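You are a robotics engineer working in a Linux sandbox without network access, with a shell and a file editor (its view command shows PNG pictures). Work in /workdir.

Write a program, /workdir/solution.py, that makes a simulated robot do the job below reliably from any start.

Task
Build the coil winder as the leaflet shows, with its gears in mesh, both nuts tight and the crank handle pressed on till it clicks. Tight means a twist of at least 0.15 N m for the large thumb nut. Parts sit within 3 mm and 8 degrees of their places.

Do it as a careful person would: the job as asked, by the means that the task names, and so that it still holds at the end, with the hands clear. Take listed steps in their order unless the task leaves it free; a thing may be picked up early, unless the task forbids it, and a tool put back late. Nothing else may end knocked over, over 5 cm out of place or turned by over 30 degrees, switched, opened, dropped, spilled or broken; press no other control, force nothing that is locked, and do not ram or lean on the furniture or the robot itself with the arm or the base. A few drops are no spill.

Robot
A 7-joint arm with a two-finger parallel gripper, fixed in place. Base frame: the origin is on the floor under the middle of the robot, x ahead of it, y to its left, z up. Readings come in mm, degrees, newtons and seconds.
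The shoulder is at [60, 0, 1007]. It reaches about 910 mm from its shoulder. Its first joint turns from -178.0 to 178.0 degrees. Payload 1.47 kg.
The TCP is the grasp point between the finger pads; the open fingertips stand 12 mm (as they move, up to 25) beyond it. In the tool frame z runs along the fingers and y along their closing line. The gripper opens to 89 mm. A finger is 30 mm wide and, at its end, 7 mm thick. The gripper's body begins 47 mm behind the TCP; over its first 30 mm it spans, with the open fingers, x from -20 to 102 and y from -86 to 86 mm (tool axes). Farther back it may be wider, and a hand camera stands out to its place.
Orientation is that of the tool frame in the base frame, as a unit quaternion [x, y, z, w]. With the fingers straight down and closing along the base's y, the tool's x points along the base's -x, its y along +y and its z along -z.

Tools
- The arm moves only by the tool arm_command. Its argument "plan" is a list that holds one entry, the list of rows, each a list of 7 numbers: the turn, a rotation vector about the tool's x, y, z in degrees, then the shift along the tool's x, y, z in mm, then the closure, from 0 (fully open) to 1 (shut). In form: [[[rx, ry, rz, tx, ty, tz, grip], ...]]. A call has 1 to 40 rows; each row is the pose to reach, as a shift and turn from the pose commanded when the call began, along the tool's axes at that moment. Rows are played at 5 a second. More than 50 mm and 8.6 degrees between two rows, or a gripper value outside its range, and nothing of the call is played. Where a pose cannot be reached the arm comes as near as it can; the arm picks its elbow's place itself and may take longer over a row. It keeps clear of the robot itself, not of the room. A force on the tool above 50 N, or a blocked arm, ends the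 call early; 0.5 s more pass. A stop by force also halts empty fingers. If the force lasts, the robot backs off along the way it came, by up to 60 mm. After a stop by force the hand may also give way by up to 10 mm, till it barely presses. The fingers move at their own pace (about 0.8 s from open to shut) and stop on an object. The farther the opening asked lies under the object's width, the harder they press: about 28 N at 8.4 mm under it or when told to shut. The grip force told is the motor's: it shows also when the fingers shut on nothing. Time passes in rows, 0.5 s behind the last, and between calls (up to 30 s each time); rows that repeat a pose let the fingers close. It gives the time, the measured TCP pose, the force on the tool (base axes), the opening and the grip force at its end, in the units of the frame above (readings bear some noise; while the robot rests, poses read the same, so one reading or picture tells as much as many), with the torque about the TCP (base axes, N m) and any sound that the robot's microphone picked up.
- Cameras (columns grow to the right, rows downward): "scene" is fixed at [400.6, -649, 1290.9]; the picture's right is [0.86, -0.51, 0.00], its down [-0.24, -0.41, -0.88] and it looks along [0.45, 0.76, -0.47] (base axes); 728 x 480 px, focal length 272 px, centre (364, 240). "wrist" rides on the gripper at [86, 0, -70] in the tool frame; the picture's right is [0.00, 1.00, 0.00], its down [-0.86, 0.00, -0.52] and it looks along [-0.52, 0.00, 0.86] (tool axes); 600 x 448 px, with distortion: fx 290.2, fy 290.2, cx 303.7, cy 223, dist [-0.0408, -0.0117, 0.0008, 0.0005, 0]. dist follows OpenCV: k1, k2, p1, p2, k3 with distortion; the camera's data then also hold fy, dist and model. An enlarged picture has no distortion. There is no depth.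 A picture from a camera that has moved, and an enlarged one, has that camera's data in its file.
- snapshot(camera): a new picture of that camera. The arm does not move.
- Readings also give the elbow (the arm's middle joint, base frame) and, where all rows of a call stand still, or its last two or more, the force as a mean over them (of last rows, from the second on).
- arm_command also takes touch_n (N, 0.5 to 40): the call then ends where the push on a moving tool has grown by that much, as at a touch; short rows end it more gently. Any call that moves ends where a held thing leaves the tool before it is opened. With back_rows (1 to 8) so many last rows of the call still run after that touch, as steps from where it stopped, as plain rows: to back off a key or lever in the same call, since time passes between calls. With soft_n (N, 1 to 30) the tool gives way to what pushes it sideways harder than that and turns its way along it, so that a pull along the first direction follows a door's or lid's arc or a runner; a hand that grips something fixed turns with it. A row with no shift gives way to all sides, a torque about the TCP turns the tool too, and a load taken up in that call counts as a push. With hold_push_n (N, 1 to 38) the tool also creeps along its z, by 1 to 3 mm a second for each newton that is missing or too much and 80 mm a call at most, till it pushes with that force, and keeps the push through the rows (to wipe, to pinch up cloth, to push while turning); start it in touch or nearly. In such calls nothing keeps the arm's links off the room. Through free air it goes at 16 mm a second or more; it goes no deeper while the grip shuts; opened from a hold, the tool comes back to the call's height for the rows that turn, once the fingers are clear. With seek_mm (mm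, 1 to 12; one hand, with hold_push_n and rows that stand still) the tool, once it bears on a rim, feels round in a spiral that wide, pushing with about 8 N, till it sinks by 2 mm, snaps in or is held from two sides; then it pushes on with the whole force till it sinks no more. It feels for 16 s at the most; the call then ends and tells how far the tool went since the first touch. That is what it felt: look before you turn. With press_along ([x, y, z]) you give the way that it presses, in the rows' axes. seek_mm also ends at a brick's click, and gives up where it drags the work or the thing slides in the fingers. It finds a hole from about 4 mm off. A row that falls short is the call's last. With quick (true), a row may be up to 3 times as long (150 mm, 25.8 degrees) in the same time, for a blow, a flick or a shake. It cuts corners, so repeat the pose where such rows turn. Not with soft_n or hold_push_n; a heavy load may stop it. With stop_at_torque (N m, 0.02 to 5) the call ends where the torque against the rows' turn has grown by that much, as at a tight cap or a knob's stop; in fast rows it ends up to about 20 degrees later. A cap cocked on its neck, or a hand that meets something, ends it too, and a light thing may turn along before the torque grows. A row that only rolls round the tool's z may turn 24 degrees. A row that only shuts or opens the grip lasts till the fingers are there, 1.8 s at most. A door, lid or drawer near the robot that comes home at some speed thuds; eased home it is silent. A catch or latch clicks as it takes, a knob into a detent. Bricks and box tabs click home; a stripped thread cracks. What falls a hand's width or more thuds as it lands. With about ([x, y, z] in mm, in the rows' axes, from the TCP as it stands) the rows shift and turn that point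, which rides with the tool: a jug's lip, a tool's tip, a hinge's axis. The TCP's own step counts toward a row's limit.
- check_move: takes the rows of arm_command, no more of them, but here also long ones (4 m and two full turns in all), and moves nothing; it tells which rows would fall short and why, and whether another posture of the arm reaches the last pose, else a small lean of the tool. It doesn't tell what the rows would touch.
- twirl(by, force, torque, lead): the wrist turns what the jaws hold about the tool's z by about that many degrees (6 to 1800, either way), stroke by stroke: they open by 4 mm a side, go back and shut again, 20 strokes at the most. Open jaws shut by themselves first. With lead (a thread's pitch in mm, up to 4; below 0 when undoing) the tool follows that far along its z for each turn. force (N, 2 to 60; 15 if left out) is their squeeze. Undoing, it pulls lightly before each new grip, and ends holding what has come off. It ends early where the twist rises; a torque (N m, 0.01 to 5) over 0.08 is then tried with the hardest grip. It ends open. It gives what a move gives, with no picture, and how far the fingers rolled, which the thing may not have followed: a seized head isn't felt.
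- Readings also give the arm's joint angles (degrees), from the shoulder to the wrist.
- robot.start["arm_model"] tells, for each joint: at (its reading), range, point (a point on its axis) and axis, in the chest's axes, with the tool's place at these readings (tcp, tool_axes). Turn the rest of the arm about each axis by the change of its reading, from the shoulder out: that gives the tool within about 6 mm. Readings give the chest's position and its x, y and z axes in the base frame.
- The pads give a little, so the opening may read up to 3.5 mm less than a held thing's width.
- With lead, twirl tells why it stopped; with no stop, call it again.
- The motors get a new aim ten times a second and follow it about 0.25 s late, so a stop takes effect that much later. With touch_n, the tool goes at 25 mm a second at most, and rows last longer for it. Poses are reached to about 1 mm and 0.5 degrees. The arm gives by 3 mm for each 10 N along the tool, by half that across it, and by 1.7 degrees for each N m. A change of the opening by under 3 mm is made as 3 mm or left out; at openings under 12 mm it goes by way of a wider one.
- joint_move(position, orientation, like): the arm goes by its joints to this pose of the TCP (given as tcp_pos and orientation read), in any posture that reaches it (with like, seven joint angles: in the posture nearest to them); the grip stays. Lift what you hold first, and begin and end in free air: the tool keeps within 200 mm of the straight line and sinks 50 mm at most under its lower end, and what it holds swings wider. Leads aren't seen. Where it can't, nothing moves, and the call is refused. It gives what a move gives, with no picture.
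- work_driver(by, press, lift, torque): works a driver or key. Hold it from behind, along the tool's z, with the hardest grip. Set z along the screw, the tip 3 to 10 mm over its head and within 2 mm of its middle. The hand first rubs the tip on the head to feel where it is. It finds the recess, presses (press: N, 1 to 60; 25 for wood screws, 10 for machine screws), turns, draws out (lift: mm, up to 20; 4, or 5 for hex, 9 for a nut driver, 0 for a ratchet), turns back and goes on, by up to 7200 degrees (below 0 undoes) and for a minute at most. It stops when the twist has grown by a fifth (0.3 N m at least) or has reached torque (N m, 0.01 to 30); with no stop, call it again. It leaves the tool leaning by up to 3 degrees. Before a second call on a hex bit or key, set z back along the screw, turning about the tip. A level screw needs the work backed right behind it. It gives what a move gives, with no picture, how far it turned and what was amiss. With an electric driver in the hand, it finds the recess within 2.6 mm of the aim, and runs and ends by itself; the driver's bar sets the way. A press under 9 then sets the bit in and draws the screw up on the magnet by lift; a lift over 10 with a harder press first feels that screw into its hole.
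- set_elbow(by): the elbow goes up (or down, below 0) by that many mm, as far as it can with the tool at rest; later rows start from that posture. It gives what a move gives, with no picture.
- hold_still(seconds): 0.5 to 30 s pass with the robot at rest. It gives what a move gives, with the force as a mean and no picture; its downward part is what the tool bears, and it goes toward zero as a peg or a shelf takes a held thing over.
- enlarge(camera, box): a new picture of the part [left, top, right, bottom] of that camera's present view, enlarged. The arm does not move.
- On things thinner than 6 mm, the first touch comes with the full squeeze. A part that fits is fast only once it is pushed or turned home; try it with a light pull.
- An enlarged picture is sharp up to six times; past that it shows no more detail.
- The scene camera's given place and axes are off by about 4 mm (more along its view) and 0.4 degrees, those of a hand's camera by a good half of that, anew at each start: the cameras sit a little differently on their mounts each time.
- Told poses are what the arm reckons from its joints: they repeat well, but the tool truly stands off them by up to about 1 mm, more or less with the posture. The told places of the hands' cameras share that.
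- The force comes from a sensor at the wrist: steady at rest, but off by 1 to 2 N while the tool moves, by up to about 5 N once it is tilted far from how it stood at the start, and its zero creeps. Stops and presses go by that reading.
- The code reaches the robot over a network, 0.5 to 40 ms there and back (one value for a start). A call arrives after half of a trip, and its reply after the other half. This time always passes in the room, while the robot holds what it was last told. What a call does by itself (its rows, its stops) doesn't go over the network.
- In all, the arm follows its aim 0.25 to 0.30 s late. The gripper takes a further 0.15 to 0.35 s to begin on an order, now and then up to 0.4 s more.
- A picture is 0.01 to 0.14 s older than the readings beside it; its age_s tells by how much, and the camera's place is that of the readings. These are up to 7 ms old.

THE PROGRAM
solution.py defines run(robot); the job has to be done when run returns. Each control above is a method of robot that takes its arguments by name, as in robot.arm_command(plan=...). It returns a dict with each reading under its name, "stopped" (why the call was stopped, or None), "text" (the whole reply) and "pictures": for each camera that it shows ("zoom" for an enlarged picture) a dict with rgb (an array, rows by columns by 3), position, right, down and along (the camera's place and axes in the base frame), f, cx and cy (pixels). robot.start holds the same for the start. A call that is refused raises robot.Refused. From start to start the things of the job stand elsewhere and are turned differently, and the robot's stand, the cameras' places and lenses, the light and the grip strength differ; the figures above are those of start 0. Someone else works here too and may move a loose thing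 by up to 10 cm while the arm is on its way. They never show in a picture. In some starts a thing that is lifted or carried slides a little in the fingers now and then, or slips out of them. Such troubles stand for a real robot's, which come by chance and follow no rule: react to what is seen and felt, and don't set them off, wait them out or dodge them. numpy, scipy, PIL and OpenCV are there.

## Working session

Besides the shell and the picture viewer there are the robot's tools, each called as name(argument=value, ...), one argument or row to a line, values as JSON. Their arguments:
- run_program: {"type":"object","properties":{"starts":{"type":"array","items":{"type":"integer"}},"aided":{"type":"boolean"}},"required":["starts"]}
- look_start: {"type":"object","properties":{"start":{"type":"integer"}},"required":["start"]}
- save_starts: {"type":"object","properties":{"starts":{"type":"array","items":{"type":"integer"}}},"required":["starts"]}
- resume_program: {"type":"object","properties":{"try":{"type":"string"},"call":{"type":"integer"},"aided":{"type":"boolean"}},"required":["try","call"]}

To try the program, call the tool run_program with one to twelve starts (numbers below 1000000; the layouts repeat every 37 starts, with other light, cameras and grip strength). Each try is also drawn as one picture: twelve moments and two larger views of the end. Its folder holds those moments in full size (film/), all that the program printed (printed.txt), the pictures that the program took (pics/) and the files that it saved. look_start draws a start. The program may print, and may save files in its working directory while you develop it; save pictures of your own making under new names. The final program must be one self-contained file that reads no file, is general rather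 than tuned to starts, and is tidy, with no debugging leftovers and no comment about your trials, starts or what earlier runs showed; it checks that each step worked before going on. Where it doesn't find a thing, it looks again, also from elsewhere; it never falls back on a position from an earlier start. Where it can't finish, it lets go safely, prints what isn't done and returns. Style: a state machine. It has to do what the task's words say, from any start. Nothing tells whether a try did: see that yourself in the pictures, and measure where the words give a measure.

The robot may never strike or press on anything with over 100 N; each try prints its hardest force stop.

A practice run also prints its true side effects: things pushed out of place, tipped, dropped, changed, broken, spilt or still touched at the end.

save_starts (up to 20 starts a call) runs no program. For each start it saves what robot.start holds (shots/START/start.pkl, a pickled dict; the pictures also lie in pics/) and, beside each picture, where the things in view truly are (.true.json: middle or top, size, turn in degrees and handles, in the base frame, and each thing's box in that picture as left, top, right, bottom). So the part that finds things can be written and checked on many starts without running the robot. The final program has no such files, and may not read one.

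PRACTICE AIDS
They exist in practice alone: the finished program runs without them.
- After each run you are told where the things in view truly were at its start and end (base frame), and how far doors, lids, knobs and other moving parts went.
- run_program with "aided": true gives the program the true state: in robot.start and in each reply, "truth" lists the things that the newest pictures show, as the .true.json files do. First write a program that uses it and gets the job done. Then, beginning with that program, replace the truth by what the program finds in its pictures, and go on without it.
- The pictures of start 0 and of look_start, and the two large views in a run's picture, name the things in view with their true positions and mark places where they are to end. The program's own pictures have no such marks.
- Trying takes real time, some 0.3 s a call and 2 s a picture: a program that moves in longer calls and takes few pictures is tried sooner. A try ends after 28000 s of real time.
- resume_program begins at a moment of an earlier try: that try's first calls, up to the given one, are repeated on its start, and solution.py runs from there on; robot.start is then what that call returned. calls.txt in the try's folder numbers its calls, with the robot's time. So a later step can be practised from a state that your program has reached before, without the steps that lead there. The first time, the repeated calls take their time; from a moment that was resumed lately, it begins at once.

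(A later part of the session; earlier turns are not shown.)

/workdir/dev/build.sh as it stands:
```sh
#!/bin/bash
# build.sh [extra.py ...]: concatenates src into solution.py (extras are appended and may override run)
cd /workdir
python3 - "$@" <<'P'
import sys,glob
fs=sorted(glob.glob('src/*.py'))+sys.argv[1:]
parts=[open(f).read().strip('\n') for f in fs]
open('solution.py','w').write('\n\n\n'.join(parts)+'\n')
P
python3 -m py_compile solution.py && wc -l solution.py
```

```bash
cd /workdir && cat src/30_vision.py src/35_finding.py src/37_fitting.py
```

```text
# ---------------------------------------------------------------- measuring in pictures

MOUNT = pose(turn('y', -31.12) @ turn('z', 90), (85.7, 0.0, -70.8))  # the wrist camera in the tool frame
FINE = (1.5, 1.0, 0.6, 0.4, 0.3, 0.3)  # how far edges are sought, round by round, for a pose that is nearly known


def told_pose(picture):
    axes = Rotation.from_matrix(np.c_[picture['right'], picture['down'], picture['along']])
    return pose(axes.as_matrix(), picture['position'])


class View:
    """One picture of the wrist camera without distortion, and where it was taken."""

    def __init__(self, picture, correction, opening):
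        self.f, self.cx, self.cy = picture['f'], picture['cx'] - 0.5, picture['cy'] - 0.5
        self.rgb = picture['rgb']
        if picture.get('dist') is not None:
            matrix = np.array([[self.f, 0, self.cx], [0, picture['fy'], self.cy], [0, 0, 1]])
            self.rgb = cv2.undistort(self.rgb, matrix, np.array(picture['dist'], float))
        self.height, self.width = self.rgb.shape[:2]
        self.told = told_pose(picture)
        self.tool = self.told @ inverse(MOUNT)
        self.camera = self.told @ correction
        self.opening = opening
        self._smooth = {}

    @property
    def eye(self):
        return self.camera[:3, 3]

    def smooth(self, sigma):
        if sigma not in self._smooth:
            self._smooth[sigma] = cv2.GaussianBlur(self.rgb.astype(np.float32), (0, 0), sigma)
        return self._smooth[sigma]

    def project(self, points):
        local = apply(inverse(self.camera), points)
        return local[..., :2] / np.maximum(local[..., 2:], 1e-3) * self.f + (self.cx, self.cy)

    def inside(self, pixels, border=3):
        return ((pixels >= border) & (pixels < (self.width - 1 - border, self.height - 1 - border))).all(-1)

    def on_level(self, pixels, z):
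        """Where the rays through these pixels meet the height z."""
        pixels = np.asarray(pixels, float)
        rays = np.concatenate([(pixels - (self.cx, self.cy)) / self.f, np.ones(pixels.shape[:-1] + (1,))], -1)
        rays = rays @ self.camera[:3, :3].T
        return self.eye + rays * ((z - self.eye[2]) / np.minimum(rays[..., 2:], -1e-3))

    def pixels_per_mm(self, point):
        return self.f / max(apply(inverse(self.camera), point)[2], 1.0)

    def sample(self, pixels, sigma):
        """Colours at pixels, an array of shape (a, b, 2)."""
        return cv2.remap(self.smooth(sigma), pixels.astype(np.float32), None, cv2.INTER_LINEAR,
                         borderMode=cv2.BORDER_REPLICATE)

    def unhidden(self, points, others):
        """Which points are hidden neither by the fingers nor by others, a list of (shape, pose)."""
        free = np.ones(len(points), bool)
        for shape, T in [(finger_shape(self.opening), self.tool)] + list(others):
            back = inverse(T)
            free &= ~shape.hides(apply(back, points), apply(back, self.eye), 0.7)
        return free

    def edges(self, shape, T, others):
        """The shape's visible edge points and tangents, in its own frame."""
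        eye = apply(inverse(T), self.eye)
        points, tangents = shape.edges(eye)
        world = apply(T, points)
        seen = self.inside(self.project(world)) & ~shape.hides(points, eye, -0.12)
        seen &= self.unhidden(world, others)
        return points[seen], tangents[seen]

    def normals(self, world, tangents):
        """Pixels of edge points, and the directions across the edges there."""
        pixels = self.project(world)
        along = self.project(world + 0.05 * tangents) - pixels
        along /= np.linalg.norm(along, axis=-1, keepdims=True) + 1e-12
        return pixels, np.stack([-along[..., 1], along[..., 0]], -1)


def contrast(before, after):
    """Size of a colour step, counted for more in the dark."""
    level = (before + after).mean(-1) / 2
    return np.linalg.norm(after - before, axis=-1) / np.sqrt((level + 25) / 150)


def find_edges(view, pixels, normals, reach):
    """For each point the offset along its normal to the most likely edge, and that edge's contrast."""
    step = max(0.5, reach / 14)
    offsets = np.arange(-round(reach / step) - 2, round(reach / step) + 3) * step
    line = pixels[:, None] + offsets[None, :, None] * normals[:, None]
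    sideways = np.c_[normals[:, 1], -normals[:, 0]][:, None] * 1.2
    sigma = 0.7 if step < 0.9 else 1.3
    colours = sum(view.sample(line + k * sideways, sigma) for k in (-1, 0, 1)) / 3
    slope = np.linalg.norm(colours[:, 2:] - colours[:, :-2], axis=-1)
    strength = contrast(colours[:, :-2], colours[:, 2:]) / (2 * min(step, 1.0))
    peak = (slope[:, 1:-1] >= slope[:, :-2]) & (slope[:, 1:-1] > slope[:, 2:])
    merit = peak * np.minimum(strength[:, 1:-1], 22.0) * np.exp(-(offsets[2:-2] / reach) ** 2)
    rows, best = np.arange(len(pixels)), merit.argmax(1)
    a, b, c = (slope[rows, best + k] for k in range(3))
    fine = np.clip((a - c) / (2 * np.minimum(a - 2 * b + c, -1e-6)), -0.5, 0.5)
    return offsets[best + 2] + fine * step, strength[rows, best + 1] * peak[rows, best]


def edge_weight(strength):
    return np.clip((strength - 3.0) / 12.0, 0.0, 1.0)


class Fit:
    """A shape's pose as measured; quality is the share of its visible edges found in place."""

    def __init__(self, T, quality=0.0, matches=()):
        self.T, self.quality, self.matches = T, quality, matches


def refine(views, shape, T, sigma, others=(), reaches=(2.5, 1.5, 0.9, 0.5, 0.3, 0.3)):
    """Pulls the shape's edges onto those of the views.

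    sigma is how far the pose may be from T (mm along x, y, z, then degrees about them);
    reaches is how far edges are sought in each round (mm).
    """
    prior, stiffness = T, 1 / np.r_[sigma[:3], np.radians(sigma[3:])] ** 2
    for reach in reaches:
        matches = []
        for view in views:
            points, tangents = view.edges(shape, T, others)
            if len(points) >= 8:
                pixels, normals = view.normals(apply(T, points), tangents @ T[:3, :3].T)
                span = max(2.0, reach * view.pixels_per_mm(T[:3, 3]))
                offset, strength = find_edges(view, pixels, normals, span)
                matches.append((view, points, pixels + offset[:, None] * normals, normals, strength, span))
        if not matches:
            return Fit(prior)
        for _ in range(4):
            normal_matrix, pull = np.diag(stiffness), stiffness * difference(prior, T)
            for view, points, found, normals, strength, span in matches:
                world = apply(T, points)
                local = apply(inverse(view.camera), world)
                error = ((found - view.project(world)) * normals).sum(1)
                slope = np.c_[normals, -(normals * local[:, :2]).sum(1) / local[:, 2]]
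                slope = (slope * view.f / local[:, 2:]) @ view.camera[:3, :3].T
                jacobian = np.c_[slope, np.cross(world - T[:3, 3], slope)]
                scale = 0.3 * span
                weight = edge_weight(strength) / (1 + (error / scale) ** 2) ** 2 / (scale ** 2 + 1.0)
                normal_matrix += jacobian.T @ (jacobian * weight[:, None])
                pull += jacobian.T @ (weight * error)
            T = nudged(T, np.linalg.solve(normal_matrix, pull))
    hits = []
    for view, points, found, normals, strength, span in matches:
        error = ((found - view.project(apply(T, points))) * normals).sum(1)
        hits.append((np.abs(error) < 0.5 * span) & (strength > 5.0))
    return Fit(T, float(np.concatenate(hits).mean()), matches)
# ---------------------------------------------------------------- finding things

HUES = {'red': (340, 369), 'orange': (9, 31), 'yellow': (31, 65), 'teal': (160, 198),
        'blue': (205, 243), 'purple': (248, 295)}


class Wall:
    """The line along the feet of the leaflets, which stand behind the work."""

    def __init__(self, angle, distance):
        self.normal, self.distance = direction(angle), distance

    def gap(self, points):
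        """How far the points are in front of the line."""
        return self.distance - np.asarray(points)[..., :2] @ self.normal[:2]


def find_wall(views):
    """The longest straight step from the grey bench up to white card."""
    def best_line(angles, distances, half):
        scores = np.zeros((len(angles), len(distances)))
        for row, angle in enumerate(angles):
            along = np.arange(-600, 900, 12.0)[None, :, None] * direction(angle + 90)
            line = distances[:, None, None] * direction(angle) + along + BENCH_Z * UP
            for view in views:
                front, back = (view.project(line + s * half * direction(angle)) for s in (-1, 1))
                seen = view.inside(front) & view.inside(back)
                front, back = (view.sample(p, 0.7).min(-1) + 5 for p in (front, back))
                scores[row] += (np.clip(back / front - 1.1, -0.1, 0.25) * seen * (front > 60)).sum(1)
        row, column = np.unravel_index(scores.argmax(), scores.shape)
        return angles[row], distances[column]

    angle, distance = best_line(np.arange(-60, 91, 1.5), np.arange(500, 1000, 5.0), 7.0)
    return Wall(*best_line(angle + np.arange(-2, 2.1, 0.25), distance + np.arange(-20, 21.0), 3.0))


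class Blob:
    """A patch that stands out from the bench; doubt grows with a slanted or cut-off view of it."""

    def __init__(self, colour, outline, area, doubt):
        self.colour, self.outline, self.area, self.doubt = colour, outline, area, doubt
        centre, size, angle = cv2.minAreaRect(outline[:, :2].astype(np.float32))
        self.centre = np.array([*centre, BENCH_Z])
        self.length, self.width = max(size), min(size)
        self.angle = angle if size[0] > size[1] else angle + 90

    def distance(self, points):
        """From the points to the patch's edge, below zero inside it."""
        offset = (points - self.centre) @ turn('z', self.angle)
        along = np.maximum(np.abs(offset[..., 0]) - (self.length - self.width) / 2, 0)
        return np.hypot(along, offset[..., 1]) - self.width / 2


def colour_masks(view, bench):
    """Masks by colour name, with the bench taken as neutral grey."""
    image = view.smooth(0.7)
    image = image / np.median(image[bench], axis=0)
    hue, saturation, value = cv2.split(cv2.cvtColor(image.astype(np.float32), cv2.COLOR_RGB2HSV))
    masks = {}
    for name, (low, high) in HUES.items():
        least = 0.36 if name == 'blue' else 0.22
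        masks[name] = ((hue - low) % 360 < high - low) & (saturation > least) & (saturation * value > 0.13)
    grey = image.mean(-1)
    small = cv2.resize(np.where(bench & (saturation < 0.2), grey, 1.0), None, fx=0.25, fy=0.25,
                       interpolation=cv2.INTER_AREA)
    window = int(np.clip(9 * view.f / (view.eye[2] - BENCH_Z), 6, 25)) * 2 + 1
    around = cv2.medianBlur(np.clip(small * 120, 0, 255).astype(np.uint8), window)
    around = cv2.resize(around, (view.width, view.height)).astype(np.float32) / 120
    masks['white'] = (grey > 1.16 * around) & (saturation < 0.16) & bench
    masks['black'] = (value < 0.58 * around) & (saturation * value < 0.16) & bench
    return masks


def find_blobs(view, wall, others=()):
    """The patches on the bench in this view, leaving out what others, a list of (shape, pose), hide."""
    grid = np.stack(np.meshgrid(np.arange(2, view.width + 2, 4), np.arange(2, view.height + 2, 4)), -1)
    ground = view.on_level(grid, BENCH_Z)
    free = view.unhidden(ground.reshape(-1, 3), others).reshape(grid.shape[:2])
    free = cv2.erode(free.astype(np.uint8), np.ones((3, 3))) > 0
    free &= np.linalg.norm(ground - view.eye, axis=-1) < 2.2 * (view.eye[2] - BENCH_Z)

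    def full(mask):
        return np.repeat(np.repeat(mask, 4, 0), 4, 1)[:view.height, :view.width]

    gap = wall.gap(ground)
    bench = full(free & (gap > 7) & (gap < BENCH_DEPTH - 4))
    near = full(free & (gap > 3) & (gap < BENCH_DEPTH + 30))
    if bench.sum() < 2000:
        return []
    border = cv2.erode(near.astype(np.uint8), np.ones((5, 5)), borderValue=0) == 0
    blobs = []
    for colour, mask in colour_masks(view, bench).items():
        mask = cv2.morphologyEx((mask & near).astype(np.uint8), cv2.MORPH_CLOSE, np.ones((3, 3)))
        for contour in cv2.findContours(mask, cv2.RETR_EXTERNAL, cv2.CHAIN_APPROX_NONE)[0]:
            pixels = contour[:, 0]
            if len(pixels) < 12:
                continue
            outline = view.on_level(pixels, BENCH_Z + (26 if colour == 'white' else 13))
            area = cv2.contourArea(outline[:, :2].astype(np.float32))
            if area > 90:
                slant = apart(outline.mean(0), view.eye) / (view.eye[2] - BENCH_Z)
                blobs.append(Blob(colour, outline, area, slant + 2.0 * border[pixels[:, 1], pixels[:, 0]].any()))
    coloured = [b for b in blobs if b.colour in HUES]
    return coloured + [b for b in blobs if b.colour not in HUES and b.length < 60 and b.width > 9
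                       and all(c.distance(b.centre) > 7 for c in coloured)]


def merge_blobs(blobs):
    """Keeps the best sighting of each patch."""
    kept = []
    for blob in sorted(blobs, key=lambda b: b.doubt):
        if all(k.colour != blob.colour or k.distance(blob.centre) > 6 for k in kept):
            kept.append(blob)
    return kept


def base_guesses(blobs):
    """Poses at which an orange, a teal and a yellow spot lie in a row as on the base."""
    spots = [[b for b in blobs if b.colour == colour and b.length < 45] for colour in ('orange', 'teal', 'yellow')]
    guesses = []
    for first, middle, last in itertools.product(*spots):
        error = abs(apart(first.centre, last.centre) - 2 * AXLE) + apart((first.centre + last.centre) / 2, middle.centre)
        if error < 14:
            guesses.append((error, upright(middle.centre, heading(last.centre - first.centre))))
    return [T for _, T in sorted(guesses, key=lambda g: g[0])]
# ---------------------------------------------------------------- fitting the kit's shapes


def edge_scores(view, shape, T, steps, others, blur):
    """How well the shape's edges lie on those of the view, for T nudged by each of steps."""
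    points, tangents = view.edges(shape, T, others)
    if len(points) < 12:
        return np.zeros(len(steps))
    every = max(1, len(points) // 150)
    arms, tangents = points[::every] @ T[:3, :3].T, tangents[::every] @ T[:3, :3].T
    turns = Rotation.from_rotvec(steps[:, 3:]).as_matrix().transpose(0, 2, 1)
    pixels, normals = view.normals(arms @ turns + (T[:3, 3] + steps[:, :3])[:, None], tangents @ turns)
    span = max(1.0, round(2 * blur * view.pixels_per_mm(T[:3, 3])) / 2)
    before, after = (view.sample(pixels + s * span * normals, 0.6 * span) for s in (-1, 1))
    return (np.sqrt(np.minimum(contrast(before, after), 70.0) / 70.0) * view.inside(pixels)).mean(1)


def search(views, shape, starts, others, blur, *sweeps):
    """The best pose on a grid about any of starts; a sweep is a step (6 numbers) and its multiples to try."""
    steps, favour = np.zeros((1, 6)), np.ones(1)
    for step, multiples in sweeps:
        steps = (steps[:, None] + np.outer(multiples, step)[None]).reshape(-1, 6)
        favour = np.outer(favour, 1 - 0.02 * np.abs(multiples) / multiples.max()).ravel()
    batches = np.array_split(steps, 1 + len(steps) // 2000)
    scores = np.array([np.concatenate([sum(edge_scores(view, shape, T, batch, others, blur) for view in views)
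                                       for batch in batches]) for T in starts])
    start, step = np.unravel_index((scores * favour).argmax(), scores.shape)
    return nudged(starts[start], steps[step])


def slide(axis, reach, step):
    return np.r_[axis, 0, 0, 0], np.arange(-round(reach / step), round(reach / step) + 1) * step


def swing(axis, reach, step):
    return np.r_[0, 0, 0, np.radians(axis)], np.arange(-round(reach / step), round(reach / step) + 1) * step


def slides(reach, step):
    return slide((1, 0, 0), reach, step), slide((0, 1, 0), reach, step)


def fit_turned(views, kind, T, sigma, others):
    """Measures a part that is nearly at T but for a turn about its axis."""
    if kind.rough is kind.shape:
        return refine(views, kind.shape, T, sigma, others, FINE)
    starts = [T @ upright((0, 0, 0), yaw) for yaw in range(0, kind.period, 30)]
    sweeps = (*slides(1.2, 0.6), swing(T[:3, 2], 15, 1.5))
    groups = [[start] for start in starts] if kind.period == 60 else [starts]
    fits = [refine(views, kind.shape, search(views, kind.shape, group, others, 0.5, *sweeps), sigma, others, FINE[1:])
            for group in groups]
    return max(fits, key=lambda fit: fit.quality)


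def fit_base(view, T):
    T = search([view], BASE, [T], (), 1.0, *slides(12, 1.0), swing(UP, 10, 1.25))
    return refine([view], BASE, T, (3, 3, 3, 0.3, 0.3, 3))


def fit_standing(views, kind, T, others, sweeps, doubt):
    """Measures an upright part within the sweeps of T, however it is turned; doubt is that in its height."""
    T = search(views, kind.rough, [T], others, 0.7, *sweeps)
    return fit_turned(views, kind, T, (2, 2, doubt, 0.01, 0.01, 4 if kind.period else 0.01), others)


def fit_plate(view, blob, others):
    """Measures the plate, on its rest, on the bench or aslant between the two."""
    starts = [upright(blob.centre + z * UP, blob.angle) @ pose(turn('y', slant))
              for z, slant in ((12, 0), (0, 0), (8, 4.5), (8, -4.5))]
    sweeps = *slides(20, 1.5), swing(UP, 6, 1.0)
    fits = [refine([view], PLATE.shape, search([view], PLATE.shape, [T], others, 1.5, *sweeps), (3, 3, 3, 1, 1, 5),
                   others) for T in starts]
    return max(fits, key=lambda fit: fit.quality)


def fit_fallen(view, kind, place, tilt, others):
    """Measures by its edges a plain part that rests at this tilt near place."""
    starts = [kind.resting(place, toppled(yaw, tilt)) for yaw in (range(0, 360, 12) if tilt < 180 else [0])]
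    T = search([view], kind.rough, starts, others, 0.8, *slides(10, 1.0))
    sigma = (3, 3, 0.7, 3, 3, 8) if tilt < 180 else (3, 3, 1, 0.01, 0.01, 0.01)
    fits = [refine([view], kind.rough, end, sigma, others, (2.0, 1.5, 1.0, 0.6, 0.4, 0.3, 0.3))
            for end in ([T, kind.reversed(T)] if tilt < 180 and not kind.two_ended else [T])]
    return max(fits, key=lambda fit: fit.quality)


def fit_silhouette(view, kind, blob, place, tilt, others):
    """Measures by its patch a part that rests at this tilt near place; the quality grows with their overlap."""
    side = np.arange(-1.0, 1.0, 0.04) * (blob.length / 2 + 20)
    ground = np.stack(np.meshgrid(side, side, [0.0]), -1).reshape(-1, 3) + blob.outline.mean(0)
    pixels = view.project(ground)
    free = view.inside(pixels) & view.unhidden(ground, others)
    ground, pixels = view.on_level(pixels[free], place[2] - 1), pixels[free]
    contour = view.project(blob.outline).astype(np.float32)
    patch = np.array([cv2.pointPolygonTest(contour, tuple(pixel), False) >= 0 for pixel in pixels.tolist()])

    def fitted(yaw):
        T = kind.resting(place, toppled(yaw, tilt))
        for _ in range(4):
            back = inverse(T)
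            covered = kind.rough.hides(apply(back, ground), apply(back, view.eye), -0.5)
            if not covered.any():
                break
            T = shifted(T, 0.8 * (ground[patch].mean(0) - ground[covered].mean(0)))
        return Fit(T, 2.5 * (patch & covered).sum() / (patch | covered).sum() - 1.5)

    return max(map(fitted, range(0, 360, 6) if tilt < 180 else [0]), key=lambda fit: fit.quality)


def fit_held(views, kind, T):
    """Measures a part that was last known at T between the fingers, where it may have slid or turned."""
    spin = 5 if kind.period else 0.01
    fit = refine(views, kind.shape, T, (0.7, 0.7, 0.7, 2, 2, spin), (), FINE)
    if fit.quality > kind.good + 0.2:
        return fit
    across, sigma, middle = views[0].tool[:3, 1], (3, 3, 3, 5, 5, spin), apply(T, (0, 0, kind.height / 2))
    sweeps = slide(np.cross(UP, across), 12, 0.7), slide(UP, 12, 0.7)
    fits = [fit]
    for angle in (0, -7, 7, -14, 14):
        start = swung(T, across, angle, middle)
        fits.append(refine(views, kind.shape, search(views, kind.shape, [start], (), 0.7, *sweeps), sigma))
    if kind.rough is not kind.shape:
        fits.append(fit_turned(views, kind, search(views, kind.rough, [T], (), 0.7, *sweeps), sigma, ()))
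    best = max(fits, key=lambda f: f.quality)
    return best if best.quality > fit.quality + 0.08 else fit


def fit_assembly(view, shape, T, others, reach, turn_reach):
    """Measures the base with all that is on it, within reach (mm) and turn_reach (degrees) of T."""
    def refined(start, doubt):
        return refine([view], shape, start, (2, 2, 0.01, 0.01, 0.01, doubt), others, (2.0, 1.5, 1.2, 1.2))

    unmoved = refined(T, 0.2)
    if reach > 20:
        T = search([view], shape, [T], others, 3.5, *slides(reach, 4.0), swing(UP, turn_reach, 2.5))
        reach, turn_reach = 5, 3
    moved = refined(search([view], shape, [T], others, 1.0, *slides(reach, 1.0), swing(UP, turn_reach, 0.5)), 1.0)
    return moved if moved.quality > unmoved.quality + 0.05 else unmoved


def calibrate(views, T):
    """The camera's true seat on the hand, and the base's pose, from views of the base at several yaws."""
    sigma = np.r_[2.5, 2.5, 2.5, np.radians([0.3] * 3), 20, 20, 0.2, np.radians([0.05, 0.05, 10])]

    def unpack(x):
        correction = nudged(np.eye(4), x[:6] * sigma[:6])
        for view in views:
            view.camera = view.told @ correction
        return correction, nudged(T, x[6:] * sigma[6:])

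    def residuals(x):
        base = unpack(x)[1]
        errors = [x]
        for view, points, found, normals, strength, span in matches:
            error = ((found - view.project(apply(base, points))) * normals).sum(1) / (0.6 * span)
            errors.append(np.sqrt(edge_weight(strength) / (1 + error ** 2)) * error)
        return np.concatenate(errors)

    fits = [fit_base(view, T) for view in views]
    matches = [match for fit in fits for match in fit.matches]
    correction, base = unpack(least_squares(residuals, np.zeros(12)).x)
    return correction, refine(views, BASE, base, (1, 1, 0.2, 0.05, 0.05, 1), (), (0.5, 0.3))
```

```bash
cd /workdir && cat src/40_room.py src/45_grasps.py
```

```text
# ---------------------------------------------------------------- where the hand can go

SHOULDER = np.array([60.0, 0.0, 1007.0])
LONGEST = 643.0  # from the shoulder to the wrist joint, a little short of the straight arm
HEIGHTS = {'red': 26, 'orange': 45, 'yellow': 33, 'teal': 22, 'blue': 32, 'purple': 12, 'white': 26, 'black': 18}
HOVER = 65.0


def wrist_joint(tools):
    """From the shoulder to the wrist joint, which lies 76 mm beside the tool's axis; for one pose or many."""
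    axis = tools[..., :3, 2]
    offset = tools[..., :3, 3] - 247 * axis - SHOULDER
    beside = offset - (offset * axis).sum(-1, keepdims=True) * axis
    return offset - 76 * beside / np.linalg.norm(beside, axis=-1, keepdims=True)


def stretch(tools):
    return np.linalg.norm(wrist_joint(tools), axis=-1)


def wrist_bend(tools):
    """About how far the tool is bent down or aside from the forearm, with the elbow up; the wrist flips below 0."""
    wrist = wrist_joint(tools)
    length, flat = np.linalg.norm(wrist, axis=-1), np.linalg.norm(wrist[..., :2], axis=-1)
    corner = np.arccos(np.clip((351.2 ** 2 + length ** 2 - 297.7 ** 2) / (2 * 351.2 * length), -1, 1))
    slope = np.arctan2(wrist[..., 2], flat) - corner - math.radians(12.7)
    outward = (wrist[..., :2] * tools[..., :2, 2]).sum(-1) / flat
    aside = np.arccos(np.minimum(np.hypot(outward, tools[..., 2, 2]), 1))
    down = slope + np.pi / 2 - np.arctan2(outward, -tools[..., 2, 2])
    return np.degrees(down * np.cos(aside) + 0.45 * aside)


def hand_angles(tools):
    """The camera's direction, counted from straight away from the robot, and the lean."""
    outward = tools[..., :2, 3] - SHOULDER[:2]
    yaw = np.arctan2(tools[..., 1, 1], tools[..., 0, 1]) + np.pi / 2
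    lean = np.arctan2(tools[..., 0, 2] * np.cos(yaw) + tools[..., 1, 2] * np.sin(yaw), -tools[..., 2, 2])
    return wrap(np.degrees(yaw - np.arctan2(outward[..., 1], outward[..., 0]))), np.degrees(lean)


def hand_at(position, twist, lean):
    return pose(hand_rotation(heading(position - SHOULDER) + twist, lean), position)


def carried(tools, points):
    """Points of the tool frame, in the base frame for each of many tool poses."""
    return points @ tools[..., :3, :3].swapaxes(-1, -2) + tools[..., None, :3, 3]


def shortfall(clearance, wanted, least):
    """A cost that is 0 with the wanted clearance, 1 with the least, and endless below that."""
    return np.where(clearance < least, np.inf, (np.maximum(wanted - clearance, 0) / (wanted - least)) ** 2)


class Room:
    """What is known to stand about.

    fitted holds each fitted part's pose on the base, snags the tool poses that proved to be blocked.
    """

    def __init__(self):
        self.wall = None
        self.blobs = []
        self.base = None
        self.fitted = {}
        self.snags = []

    def things(self, without=None):
        """The base and what is fitted to it, as (shape, pose)."""
        if self.base is None:
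            return []
        return [(BASE, self.base)] + [(step.kind.shape, self.base @ T)
                                      for step, T in self.fitted.items() if step is not without]

    def assembly(self):
        """The base and what is fitted to it as one shape, without what depends on how the parts are turned."""
        shape = Shape().include(BASE, np.zeros(3)).rectangle(105.5, 44.5, 12, 100).rectangle(106, 45, 0.3)
        for step, T in self.fitted.items():
            shape.include(step.kind.rough, T[:3, 3])
        return shape

    def ceiling(self):
        """A height that is well over everything on the bench."""
        return BENCH_Z + 15 + max([51] + [T[2, 3] + step.kind.height for step, T in self.fitted.items()])

    def loose(self):
        """The patches that are not the base or on it."""
        if self.base is None:
            return self.blobs
        return [b for b in self.blobs if (np.abs(apply(inverse(self.base), b.centre)[:2]) > (112, 50)).any()]

    def wall_clearance(self, points):
        height = points[..., 2] - BENCH_Z
        recess = np.minimum(0.25 * height, 0.72 * (LEAFLET_TOP - points[..., 2]))
        return np.where(points[..., 2] < LEAFLET_TOP + 25, self.wall.gap(points) + np.maximum(recess, 0), 999.0)

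    def cost(self, tools, opening, own=None):
        """How awkward each of the tool poses is, coming from above; endless where it cannot be.

        own is a point on the part that is being taken, which is no obstacle.
        """
        tools = np.asarray(tools)
        raised = pose(None, HOVER * UP) @ tools
        twist, lean = hand_angles(tools)
        cost = shortfall(LONGEST - stretch(tools), 25, 0) + shortfall(LONGEST + 4 - stretch(raised), 10, 0)
        cost += shortfall(145 - np.abs(twist), 130, 0) + np.minimum((lean * np.sin(np.radians(twist)) / 25) ** 2, 2.5)
        cost += 6 * shortfall(wrist_bend(tools), 26, 6)
        for snag in self.snags:
            cost += 8 * (np.abs(tools - snag) < (0.3, 0.3, 0.3, 6)).all((1, 2))
        possible = np.isfinite(cost)
        local, pad = hand_points(opening)
        points = carried(tools[possible], local)
        to_wall = np.minimum(self.wall_clearance(points), self.wall_clearance(points + HOVER * UP))
        crowding = 2 * shortfall((to_wall - pad).min(1), 25, 3)
        crowding += shortfall((points[..., 2] - pad - BENCH_Z).min(1), 0.6, 0.5)
        for shape, T in self.things():
            for clearance in shape.clearances(apply(inverse(T), points)):
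                crowding += shortfall((clearance - pad).min(1), 6, 0.5)
        for blob in self.loose():
            if own is None or blob.distance(own) > 3:
                height = 18 if blob.length > 150 else HEIGHTS[blob.colour]
                clearance = np.maximum(blob.distance(points), points[..., 2] - BENCH_Z - height) - pad
                crowding += 4 * shortfall(np.maximum(clearance.min(1), -3), 8, -3.1)
        cost[possible] += crowding
        return cost

    def cleared(self, tool, points, floor):
        """The tool pose, shifted until these points of its frame are above floor and off the wall, in reach."""
        tool = shifted(tool, max(0.0, floor - apply(tool, points)[:, 2].min()) * UP)
        for _ in range(12):
            short = 15 - self.wall_clearance(apply(tool, points)).min()
            tool = shifted(tool, -max(short, 0.0) * self.wall.normal)
            over = stretch(tool) - LONGEST - 4
            if over <= 0:
                break
            tool = shifted(tool, -(over + 0.5) * direction(heading(tool[:3, 3] - SHOULDER)))
        return tool

    def route(self, start, goal, points):
        """Ways from start to goal for the hand and its load: up, across, and down."""
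        floor = self.ceiling()
        ends = [shifted(T, max(0.0, floor - apply(T, points)[:, 2].min()) * UP) for T in (start, goal)]
        first, last = (np.r_[T[:3, 3], hand_angles(T)] for T in ends)
        count = 2 + int(max(np.linalg.norm((last - first)[:3]) / 40, np.abs(last - first)[3:].max() / 8))
        across = []
        for *position, twist, lean in np.linspace(first, last, count + 1)[1:-1]:
            tools = [hand_at(np.array(position), twist, share * lean) for share in np.linspace(1, 0, 11)]
            across.append(self.cleared(next((T for T in tools if wrist_bend(T) > 12), tools[-1]), points, floor))
        return [ends[0]], across + [ends[1]], [goal]

    def seats(self, step):
        """The poses in which the step's part fits at its place, and a cost for each."""
        kind, foot = step.kind, np.array([step.x, 0.0, step.seat])
        mate = self.fitted.get(step.mate)
        if kind is PLATE:
            yaws = np.array([0.0, 180.0])
        elif kind in (TEAL, YELLOW):
            yaws = np.arange(0, 360, 30.0) - yaw_of(mate) * 26 / 12
        elif kind in (WHEEL, BOBBIN):
            yaws = np.arange(0, 360, 60.0) + yaw_of(mate)
        else:
            yaws = np.arange(0, 360, 10.0)
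        if kind is HANDLE:
            foot = apply(mate, (CRANK, 0, 12))
        unlike_leaflet = {ORANGE: 0.3 * (yaws % 60 > 0), WHEEL: np.abs(wrap(yaws - 180)) / 100}.get(kind, 0 * yaws)
        return np.array([self.base @ upright(foot, yaw) for yaw in yaws]), unlike_leaflet

    def seat_like(self, step, T):
        """The one of the step's seats that is turned most like T."""
        return min(self.seats(step)[0], key=lambda seat: abs(wrap(yaw_of(seat) - yaw_of(T))))
# ---------------------------------------------------------------- choosing grasps

YAWS = np.arange(0, 360, 10.0)
LEANS = (-32, -25, -12, 0, 15, 30, 45, 58, 65)  # farther either way, the camera or the wrist meets the bench


class Grasp:
    """A tool pose at which to take a part across width.

    With rests (poses, and a cost for each), the part is set down at one of them and taken anew.
    """

    def __init__(self, cost=np.inf, tool=None, width=0, rests=None):
        self.cost, self.tool, self.width, self.rests = cost, tool, width, rests
        self.opening = round(width + PLAY)


def standing_hold(kind, lean, floor, along=0.0, roll=0.0):
    """The tool's pose on a standing part that has the camera on its +x side, with the fingertips at floor."""
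    rotation = turn('x', roll) @ hand_rotation(0, lean)
    height = floor + 8 * math.cos(math.radians(lean)) + 15 * abs(math.sin(math.radians(lean)))
    return pose(rotation, (along, 0, height) - rotation @ (0, 0, tip_reach(kind.width) - 8))


def around(foot, yaws):
    return np.array([upright(foot, yaw) for yaw in yaws])


def standing_grasps(room, kind, T, leans):
    """For each way to hold the part standing at T: the hold, the tool poses and their costs."""
    foot, floor, yaws, variants = T[:3, 3], kind.floor, YAWS, [(0, 0)]
    if kind is PLATE:
        floor, yaws = max(floor, BENCH_Z + 1.2 - foot[2]), np.array([0, 180])
        variants = list(itertools.product((0, -8, 8, -16, 16), (0, -5, 5, -9, 9, -13, 13)))
    for lean, (along, roll) in itertools.product(leans, variants):
        hold = standing_hold(kind, lean, floor, along, roll)
        tools = around(foot, yaw_of(T) + yaws) @ hold
        awkwardness = (lean / 12) ** 2 + (along / 8) ** 2 + (roll / 5) ** 2
        yield hold, tools, room.cost(tools, round(kind.width + PLAY), foot) + awkwardness


def release_opening(kind):
    return round(kind.width + 9)


def stroke(room, foot, hold):
    """The tool poses of the longest clockwise turn of a nut at foot, and a cost for it."""
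    yaws = heading(foot - SHOULDER) - heading(hold[:3, 1]) - 90 + np.arange(135, -136, -7.5)
    tools = around(foot, yaws) @ hold
    costs = room.cost(tools, release_opening(NUT))
    runs = [list(run) for free, run in itertools.groupby(range(len(yaws)), lambda k: costs[k] < 9) if free]
    run = max(runs, key=len, default=[])
    return tools[run], (costs[run].mean() / 2 + 40 / len(run) if len(run) > 4 else np.inf)


def direct_grasp(room, step, T):
    """The best grasp of the part standing at T with which it can also be put in its place."""
    kind, best = step.kind, Grasp()
    seats, seat_costs = room.seats(step)
    foot, turns = seats[0, :3, 3], np.array([yaw_of(seat) - yaw_of(T) for seat in seats])
    for hold, tools, costs in standing_grasps(room, kind, T, (0, 4, 8, 12, 16, 20, -5, -10, -15)):
        if costs.min() >= best.cost:
            continue
        if kind is NUT:
            at_place = np.full(72, stroke(room, foot, hold)[1])
        else:
            at_place = room.cost(around(foot, np.arange(0, 360, 5.0)) @ hold, release_opening(kind))
        for tool, cost in zip(tools, costs):
            yaws = heading(tool[:3, 1]) + 90 + turns
            cost += (at_place[np.round(yaws / 5).astype(int) % 72] + seat_costs).min()
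            if cost < best.cost:
                best = Grasp(cost, tool, kind.width)
    return best


def free_spots(room, kind, point):
    """Clear places on the bench for the part that is now at point, near it or the base, with a cost for each."""
    sideways = np.cross(UP, room.wall.normal)
    ends = sorted([point @ sideways, room.base[:3, 3] @ sideways])
    spots = np.array([(room.wall.distance - gap) * room.wall.normal + s * sideways + BENCH_Z * UP
                      for gap in range(90, 300, 20) for s in np.arange(ends[0] - 160, ends[1] + 161, 20)])
    clearance = np.min([list(BASE.clearances(apply(inverse(room.base), spots)))[-1]] +
                       [blob.distance(spots) for blob in room.loose() if blob.distance(point) > 3], axis=0)
    radius = np.linalg.norm(spots[:, :2] - SHOULDER[:2], axis=1)
    costs = shortfall(clearance - kind.radius, 45, 15) + shortfall(715 - radius, 40, 0)
    costs += shortfall(radius, 520, 380) + shortfall(room.wall.gap(spots), 140, 60)
    costs += np.linalg.norm(spots - point, axis=1) / 300
    chosen = []
    for k in np.argsort(costs):
        if np.isfinite(costs[k]) and all(apart(spots[k], spot) > 35 for spot, _ in chosen):
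            chosen.append((spots[k], costs[k]))
    return chosen[:16]


def rests_at(kind, spot, rotation):
    """The poses in which a part with this rotation, however spun, touches the bench at spot."""
    return np.array([kind.resting(spot, turn('z', yaw) @ rotation) for yaw in YAWS])


def best_rest(room, kind, T, options, sequel=None):
    """The best of the options, each a Grasp of the part at T and the tool's rotation for setting it down.

    sequel gives for poses of the part the cost of going on from there.
    """
    best, middle = Grasp(), kind.middle(T)
    spots = free_spots(room, kind, middle)
    for grasp, rotation in sorted(options, key=lambda option: option[0].cost):
        hold = inverse(T) @ grasp.tool
        for spot, spot_cost in spots:
            if grasp.cost + spot_cost < best.cost:
                rests = rests_at(kind, spot, rotation @ hold[:3, :3].T)
                later = sequel(rests) if sequel else np.zeros(len(rests))
                cost = grasp.cost + spot_cost + (later + room.cost(rests @ hold, grasp.opening, middle)).min()
                if cost < best.cost:
                    best = Grasp(cost, grasp.tool, grasp.width, (rests, later))
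    return best


def fetching_grasp(room, kind, T):
    """The best grasp of the part standing at T with which it can be set down within easy reach."""
    grasps = standing_grasps(room, kind, T, (0, 10, 20, 25, 30, 35, 40, 45, -10, -20))
    return best_rest(room, kind, T, [(Grasp(costs.min(), tools[costs.argmin()], kind.width), hold[:3, :3])
                                     for hold, tools, costs in grasps])


def girth_grasp(kind, T, rotation, turned):
    """The grasp with this rotation that has most of the widest girth of the part at T between the pads.

    The fingertips keep off the bench, also once the part has been turned by the rotation turned.
    """
    girth = np.unique([z for _, _, radius, z0, z1 in kind.rough.cylinders if radius > kind.radius - 1.1
                       for z in range(math.ceil(z0), math.ceil(z1))]) + 0.5 - kind.height / 2
    middles = np.array(list(itertools.product(range(-34, 35), [0], range(-34, 35))), float)
    points = middles[:, None] + girth[:, None] * (T[:3, 2] @ rotation)
    depth = np.minimum(15 - np.abs(points[..., 0]), 14 - np.abs(points[..., 2] + 14))
    overlap = np.minimum(np.clip(depth / 5, 0, 1).sum(1), 14) - 0.01 * np.linalg.norm(middles + 10 * UP, axis=1)
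    for R, margin in ((np.eye(3), 1.5), (turned, 2.5)):
        up, lowest = (R @ rotation)[2], ((kind.hull - kind.height / 2 * UP) @ (R @ T[:3, :3])[2]).min()
        overlap[-15 * abs(up[0]) - middles @ up - lowest < margin] = 0
    position = kind.middle(T) - rotation @ (middles[overlap.argmax()] + tip_reach(2 * kind.radius) * UP)
    return Grasp(8 / overlap.max() if overlap.max() > 1.5 else np.inf, pose(rotation, position), 2 * kind.radius)


def righting_grasps(kind, T):
    """Grasps of the fallen part at T, each with the tool's rotation for setting it down.

    That has it so nearly upright that it settles on its foot, or on its side if it is upside down.
    """
    tilt, towards = tilt_of(T), heading(T[:3, 2])
    steady = 0.55 * math.degrees(math.atan2(kind.radius, kind.height / 2))
    for side, lean in itertools.product((1, -1), LEANS):
        most = LEANS[-1] - lean if side > 0 else lean - LEANS[0]
        lefts = [max(tilt - most, 60)] if tilt > 130 else [left for left in (0, steady / 2, steady) if left < tilt]
        for left in lefts:
            if tilt - left < most + 0.5 and left < 111:
                turned = rotation_of(math.radians(left - tilt) * direction(towards + 90))
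                grasp = girth_grasp(kind, T, hand_rotation(towards + 90 - 90 * side, lean), turned)
                grasp.cost += max(left - 90, 0) / 4 if tilt > 130 else 5 * (left / steady) ** 2
                yield grasp, turned @ grasp.tool[:3, :3]


def shifting_grasps(kind, T):
    """Grasps of the fallen part at T with which it can be carried as it is: by its girth, or by its ends."""
    towards = heading(T[:3, 2])
    for side, lean in itertools.product((0, 180), LEANS[1:-2]):
        yield girth_grasp(kind, T, hand_rotation(towards + side, lean), np.eye(3))
    if kind.plain and abs(tilt_of(T) - 90) < 10:
        for side, along in itertools.product((90, -90), (0, -10, 10)):
            position = kind.middle(T) + along * direction(towards + 90)
            position[2] += 1.5 + tip_reach(kind.height) - kind.radius
            yield Grasp(3 + abs(along) / 5, pose(hand_rotation(towards + side), position), kind.height)


def fallen_grasp(room, kind, T):
    """The best grasp of the fallen part at T with which it can be righted, or else be laid down more handily."""
    middle = kind.middle(T)
    ends = [T, kind.reversed(T)] if kind.two_ended else [T]
    rightings = sorted((option for end in ends for option in righting_grasps(kind, end)), key=lambda o: o[0].cost)

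    def priced(grasp):
        tools = [spun(grasp.tool, yaw, middle) for yaw in (YAWS if tilt_of(T) > 175 else [0])]
        costs = room.cost(tools, grasp.opening, middle)
        return Grasp(grasp.cost + costs.min(), tools[costs.argmin()], grasp.width)

    def sequel(rests):
        return 14 + np.min([grasp.cost + room.cost(rests @ inverse(T) @ grasp.tool, grasp.opening, middle)
                            for grasp, _ in rightings[:6]], axis=0)

    best = best_rest(room, kind, T, [(priced(grasp), rotation) for grasp, rotation in rightings])
    if best.cost > 20:
        shiftings = sorted(map(priced, shifting_grasps(kind, T)), key=lambda grasp: grasp.cost)[:3]
        shifting = best_rest(room, kind, T, [(grasp, grasp.tool[:3, :3]) for grasp in shiftings], sequel)
        best = min(best, shifting, key=lambda grasp: grasp.cost)
    return best


def choose_grasp(room, step, T):
    if tilt_of(T) > 20:
        return fallen_grasp(room, step.kind, T)
    grasp = direct_grasp(room, step, T)
    if grasp.cost > 12:
        fetch = fetching_grasp(room, step.kind, T)
        if fetch.cost + 8 < grasp.cost:
            return fetch
    return grasp


def pressing_pose(room, point):
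    """The best pose in which the shut fingertips rest on the point."""
    holds = [pose(hand_rotation(0, lean)) @ pose(None, (0, 0, -tip_reach(0))) for lean in (0, 3, 6, 9, 12, 16)]
    tools = np.concatenate([around(point, YAWS) @ hold for hold in holds])
    costs = room.cost(pose(None, 12 * UP) @ tools, 14) + (hand_angles(tools)[1] / 6) ** 2
    return tools[costs.argmin()]
```

```bash
cd /workdir && cat src/50_arm.py dev/x_dev.py dev/log.sh; sed -n 176,182p src/60_job.py; dev/build.sh dev/x_dev.py
```

```text
# ---------------------------------------------------------------- the arm


class Setback(Exception):
    """A step did not work out."""


def resampled(poses, mm, degrees, eased=True):
    """Poses along the way through the given ones (without the first), at most mm and degrees apart."""
    steps = [difference(b, a) for a, b in zip(poses, poses[1:])]
    lengths = [max(np.linalg.norm(s[:3]) / mm, math.degrees(np.linalg.norm(s[3:])) / degrees, 1e-6) for s in steps]
    marks = np.r_[0, np.cumsum(lengths)]
    count = math.ceil(marks[-1] * (1.3 if eased else 1.0))
    shares = np.arange(1, count + 1) / count
    if eased:
        shares = (shares + (1 - np.cos(np.pi * shares)) / 2) / 2
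    places = np.minimum(np.interp(shares * marks[-1], marks, np.arange(len(marks))), len(steps) - 1e-9)
    return [nudged(poses[int(place)], steps[int(place)] * (place % 1)) for place in places]


class Arm:
    """Moves the hand and takes pictures, in terms of poses in the base frame."""

    def __init__(self, robot):
        self.robot = robot
        self.correction = np.eye(4)
        self.grip = 1 - robot.start['gripper_width'] / FULL_OPENING
        self.lens = None
        self.clicked = False
        self._take(robot.start)

    def _take(self, reply, aim=None):
        """Notes a reply; aim, the pose that rows count from, is the measured one unless it is known better."""
        self.reply = reply
        self.clicked |= any(sound in str(reply.get('heard', '')) for sound in ('click', 'snap'))
        self.opening = float(reply['gripper_width'])
        self.tool = pose(Rotation.from_quat(reply['orientation']).as_matrix(), reply['tcp_pos'])
        known = aim is not None and not reply['stopped'] and np.linalg.norm(difference(aim, self.tool)[:3]) < 2.0
        self.aim = nudged(aim, 0.3 * difference(self.tool, aim)) if known else self.tool
        return reply

    @property
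    def force(self):
        return np.array(self.reply.get('mean force', self.reply['force']), float)

    @property
    def twist(self):
        """The torque on the hand about the vertical, which a nut's resistance raises."""
        return self.reply['wrist_torque'][2]

    @property
    def flipped(self):
        """Whether the wrist is bent the other way than the planning takes it to be."""
        angles = self.reply['joint angles']
        return angles[5] < 0 or abs(angles[4]) > 140

    def view(self):
        """The wrist camera's whole picture."""
        self.lens = View(self.robot.snapshot(camera='wrist')['pictures']['wrist'], self.correction, round(self.opening))
        return self.lens

    def zoom(self, centre, radius):
        """An enlarged picture of the ball of this radius about centre."""
        lens = self.lens or self.view()
        x, y, depth = apply(inverse(self.tool @ MOUNT @ self.correction), centre)
        scale, size = lens.f / max(depth, 30.0), np.array([lens.width, lens.height], float)
        half = np.minimum(np.array([1.34, 1.0]) * max(37.0, radius * scale), size / 2)
        middle = np.clip((lens.cx + x * scale, lens.cy + y * scale), half, size - half)
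        box = [int(round(v)) for v in np.r_[middle - half, middle + half]]
        picture = self.robot.enlarge(camera='wrist', box=box)['pictures']['zoom']
        return View(picture, self.correction, round(self.opening))

    def zooms(self, kind, T):
        return [self.zoom(apply(T, centre), radius) for centre, radius in kind.spots]

    def rows(self, poses):
        steps = [inverse(self.aim) @ T for T in poses]
        grip = float(np.clip(self.grip, 0, 1))
        return [[*np.degrees(vector_of(S[:3, :3])).tolist(), *S[:3, 3].tolist(), grip] for S in steps]

    def play(self, poses, **options):
        """Goes through the poses; returns why it stopped early, or None."""
        for first in range(0, len(poses), 40):
            batch = poses[first:first + 40]
            reply = self._take(self.robot.arm_command(plan=[self.rows(batch)], **options), batch[-1])
            if reply['stopped']:
                return reply['stopped']
        return None

    def follow(self, *ways, mm=30.0, degrees=6.0):
        """Goes through free air along each of the ways, a list of poses, slowing down between them."""
        poses, start = [], self.aim
        for way in ways:
            poses += resampled([start] + list(way), mm, degrees)
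            start = way[-1]
        stopped = self.play(poses + [start])
        if stopped:
            raise Setback(f'the arm stopped on its way: {stopped}')

    def move(self, *goals, **options):
        self.follow(*([goal] for goal in goals), **options)

    def rise(self, height):
        self.move(shifted(self.aim, height * UP), mm=15.0)

    def settle(self, goal):
        """Moves to goal, and again if the arm ends far off."""
        for _ in range(2):
            error = difference(goal, self.tool)
            if np.linalg.norm(error[:3]) < 0.8 and math.degrees(np.linalg.norm(error[3:])) < 0.25:
                return
            self.move(goal, mm=15.0)

    def feel(self, goal, newtons, mm):
        """Goes towards goal by mm a row until it touches something; returns whether it did."""
        return self.play(resampled([self.aim, goal], mm, 2.0, eased=False), touch_n=newtons) is not None

    def seek(self, newtons, mm):
        """Presses straight down, feeling round for a way in."""
        self.play([self.aim] * 2, hold_push_n=newtons, seek_mm=mm, press_along=(-self.aim[2, :3]).tolist())

    def open_to(self, opening):
        self.grip = 1 - min(opening, FULL_OPENING) / FULL_OPENING
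        self.play([self.aim] * 2)

    def shut(self):
        self.grip = 1.0
        self.play([self.aim] * 2)

    def lift_elbow(self):
        """Brings the elbow back to the top when it has wandered to one side."""
        sideways = direction(heading(wrist_joint(self.tool)) + 90)
        if abs((self.reply['elbow'] - SHOULDER) @ sideways) > 70:
            self._take(self.robot.set_elbow(by=150))

    def jump(self, goal, like):
        """Goes by the joints, to the posture nearest to like."""
        self._take(self.robot.joint_move(position=goal[:3, 3].tolist(), like=[float(a) for a in like],
                                         orientation=Rotation.from_matrix(goal[:3, :3]).as_quat().tolist()))
import pickle, base64, os, time, traceback
from PIL import Image
np.set_printoptions(precision=2, suppress=True, linewidth=200)
class Counted:
    def __init__(s, robot): s._r = robot; s.n = 0; s.start = robot.start; s.Refused = robot.Refused; s.t = 0
    def __getattr__(s, name):
        f = getattr(s._r, name)
        def g(**k):
            s.n += 1; r = f(**k); s.t = r.get('time_s', s.t); s.last = r; watch(r, s.n)
            if name not in ('snapshot', 'enlarge'): LOG.write(f"  #{s.n} {name.replace('arm_command', '')} {({a: b for a, b in k.items() if a not in ('plan', 'press_along', 'position', 'orientation', 'like')})} rows={len(k['plan'][0]) if 'plan' in k else ''} t={r.get('time_s')} p={r.get('tcp_pos')} F={r.get('force')} M={r.get('wrist_torque')} w={r.get('gripper_width')} q={[round(a) for a in r.get('joint angles', [])]} {(r.get('stopped') or '')[:90]}\n")
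            if name not in ('arm_command', 'snapshot', 'enlarge') or r.get('stopped') or any(w in r.get('text', '') for w in ('heard',)): LOG.write(f'    TEXT [{r.get("heard")}] ' + ' | '.join(l for l in r['text'].split('\n') if not l.startswith(('time_s', 'tcp_pos', 'orient', 'force', 'wrist_t', 'gripper_w', 'joint', 'elbow', 'chest', 'stopped in'))) + '\n')
            return r
        return g
FITS = {}; LOG = None; JOB = None; SEEN = [0]
def say(*a):
    LOG.write(' '.join(str(x) for x in a) + '\n'); LOG.flush()
_refine = refine
def refine(views, shape, T, sigma, others=(), reaches=(2.5, 1.5, 0.9, 0.5, 0.3, 0.3)):
    fit = _refine(views, shape, T, sigma, others, reaches)
    import sys
    SEEN[0] += 1; who = sys._getframe(1).f_code.co_name
    d = difference(fit.T, T); d[3:] *= 57.3
    say(f' fit{SEEN[0]:03d} {who} q={fit.quality:.2f} n={sum(len(m[1]) for m in fit.matches)} d={d} at={fit.T[:3, 3]} yaw={yaw_of(fit.T):.1f} tilt={tilt_of(fit.T):.1f}')
    FITS[SEEN[0]] = dict(who=who, T=fit.T, prior=T, q=fit.quality, sigma=sigma, step=STEPS.index(JOB.step) if JOB.step else None, views=[dict(f=v.f, cx=v.cx, told=v.told, camera=v.camera, opening=v.opening) for v in views])
    ims = []
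    for v in views:
        im = v.rgb.copy(); p, t = v.edges(shape, fit.T, others)
        for u in v.project(apply(fit.T, p)): cv2.circle(im, tuple(np.round(u * 16).astype(int)), 16, (0, 255, 0), -1, cv2.LINE_AA, 4)
        ims.append(im)
    h = max(i.shape[0] for i in ims)
    Image.fromarray(np.concatenate([np.pad(i, ((0, h - i.shape[0]), (0, 0), (0, 0))) for i in ims], 1)).save(f'fit{SEEN[0]:03d}_{who}.jpg', quality=88)
    return fit
KINDS = [ORANGE, TEAL, YELLOW, RISER, PILLAR, PLATE, NUT, WHEEL, BOBBIN, HANDLE]
def pack(o):
    if isinstance(o, Step): return ('@step', STEPS.index(o))
    if isinstance(o, Kind): return ('@kind', KINDS.index(o))
    if isinstance(o, View): return None
    if isinstance(o, np.ndarray): return ('@np', o.tolist())
    if isinstance(o, np.generic): return o.item()
    if isinstance(o, dict): return ('@dict', [(pack(k), pack(v)) for k, v in o.items()])
    if isinstance(o, (list, tuple, set)): return ('@' + type(o).__name__, [pack(x) for x in o])
    if type(o).__name__ in ('Room', 'Wall', 'Blob', 'Grasp'): return ('@obj', type(o).__name__, pack(o.__dict__))
    return o
def unpack(o):
    if not isinstance(o, tuple): return o
    k = o[0]
    if k == '@step': return STEPS[o[1]]
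    if k == '@kind': return KINDS[o[1]]
    if k == '@np': return np.array(o[1])
    if k == '@dict': return {unpack(a): unpack(b) for a, b in o[1]}
    if k == '@obj':
        x = globals()[o[1]].__new__(globals()[o[1]]); x.__dict__.update(unpack(o[2])); return x
    return {'@list': list, '@tuple': tuple, '@set': set}[k](unpack(x) for x in o[1])
RESUME = None; STOP = None
def begin(robot):
    global LOG, JOB
    LOG = open('log.txt', 'w'); r = Counted(robot); job = JOB = Job(r); state = job.survey
    if RESUME:
        s = pickle.loads(base64.b64decode(RESUME))
        job.__dict__.update(unpack(s['job'])); job.arm.correction = unpack(s['correction']); job.arm.grip = s['grip']; r.n = s['n']
        state = getattr(job, s['state'])
    return r, job, state
STATES = {}
TRUE = {}
def watch(rep, n):
    for x in rep.get('truth') or []:
        if not any(w in x['name'] for w in ('winder base', 'crank gear', 'double gear', 'spindle gear', 'purple riser', 'walnut', 'white pillar', 'red hand', 'blue bobbin', 'large thumb', 'crank handle')): continue
        L = TRUE.setdefault(x['name'], []); k = (np.array(x['centre']), x['tilt'])
        if not any(np.linalg.norm(k[0] - a) < 3 and abs(k[1] - b) < 4 for a, b in L):
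            L.append(k)
            if 'tcp_pos' in rep and (np.linalg.norm(k[0] - rep['tcp_pos']) > 45 or rep['gripper_force'] < 3):
                if n > 20: LOG.write(f"  TRUTH {x['name']} {x['centre']} yaw {x['yaw']} tilt {x['tilt']}\n")
def mark(r, job, state):
    say(f'== call {r.n} t={r.t} {state.__name__} {job.step.name if job.step else ""}')
    STATES[r.n] = dict(job=pack({k: v for k, v in job.__dict__.items() if k not in ('arm', 'robot')}), correction=pack(job.arm.correction), grip=job.arm.grip, n=r.n, state=state.__name__)
def finish():
    pickle.dump(STATES, open('states.pkl', 'wb')); pickle.dump(FITS, open('fits.pkl', 'wb')); LOG.close()
def run(robot):
    r, job, state = begin(robot)
    try:
        while state and not (STOP and STOP(job, state)):
            mark(r, job, state); state = job.advance(state) if hasattr(job, 'advance') else state()
    except Exception as e:
        say(traceback.format_exc()); print('EXC', repr(e), 'call', r.n, job.step.name if job.step else '')
    finish()
#!/bin/bash
# log.sh RUN [from-pattern]: compact log
f=/workdir/runs/$1/log.txt
sed -n "/${2:-.}/,\$p" $f | grep -v '^  #.*{} rows.*\] $\|quick\|TEXT gripper_force: [0-9.]*$' | sed 's/stopped in row/SIR/; s/the commanded pos.*//; s/ M=\[[^]]*\]//; s/ n=[0-9]*//; s/  */ /g' | cut -c1-${W:-170}
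            fit = fit_held(views, self.kind, views[0].tool @ self.held)
            if fit.quality < self.kind.good:
                self.attempts += 1
                raise Setback(f'the {self.kind.name} is not seen between the fingers')
            self.held = inverse(views[0].tool) @ fit.T

    def seen_on_base(self, fit, name):
2014 solution.py
```

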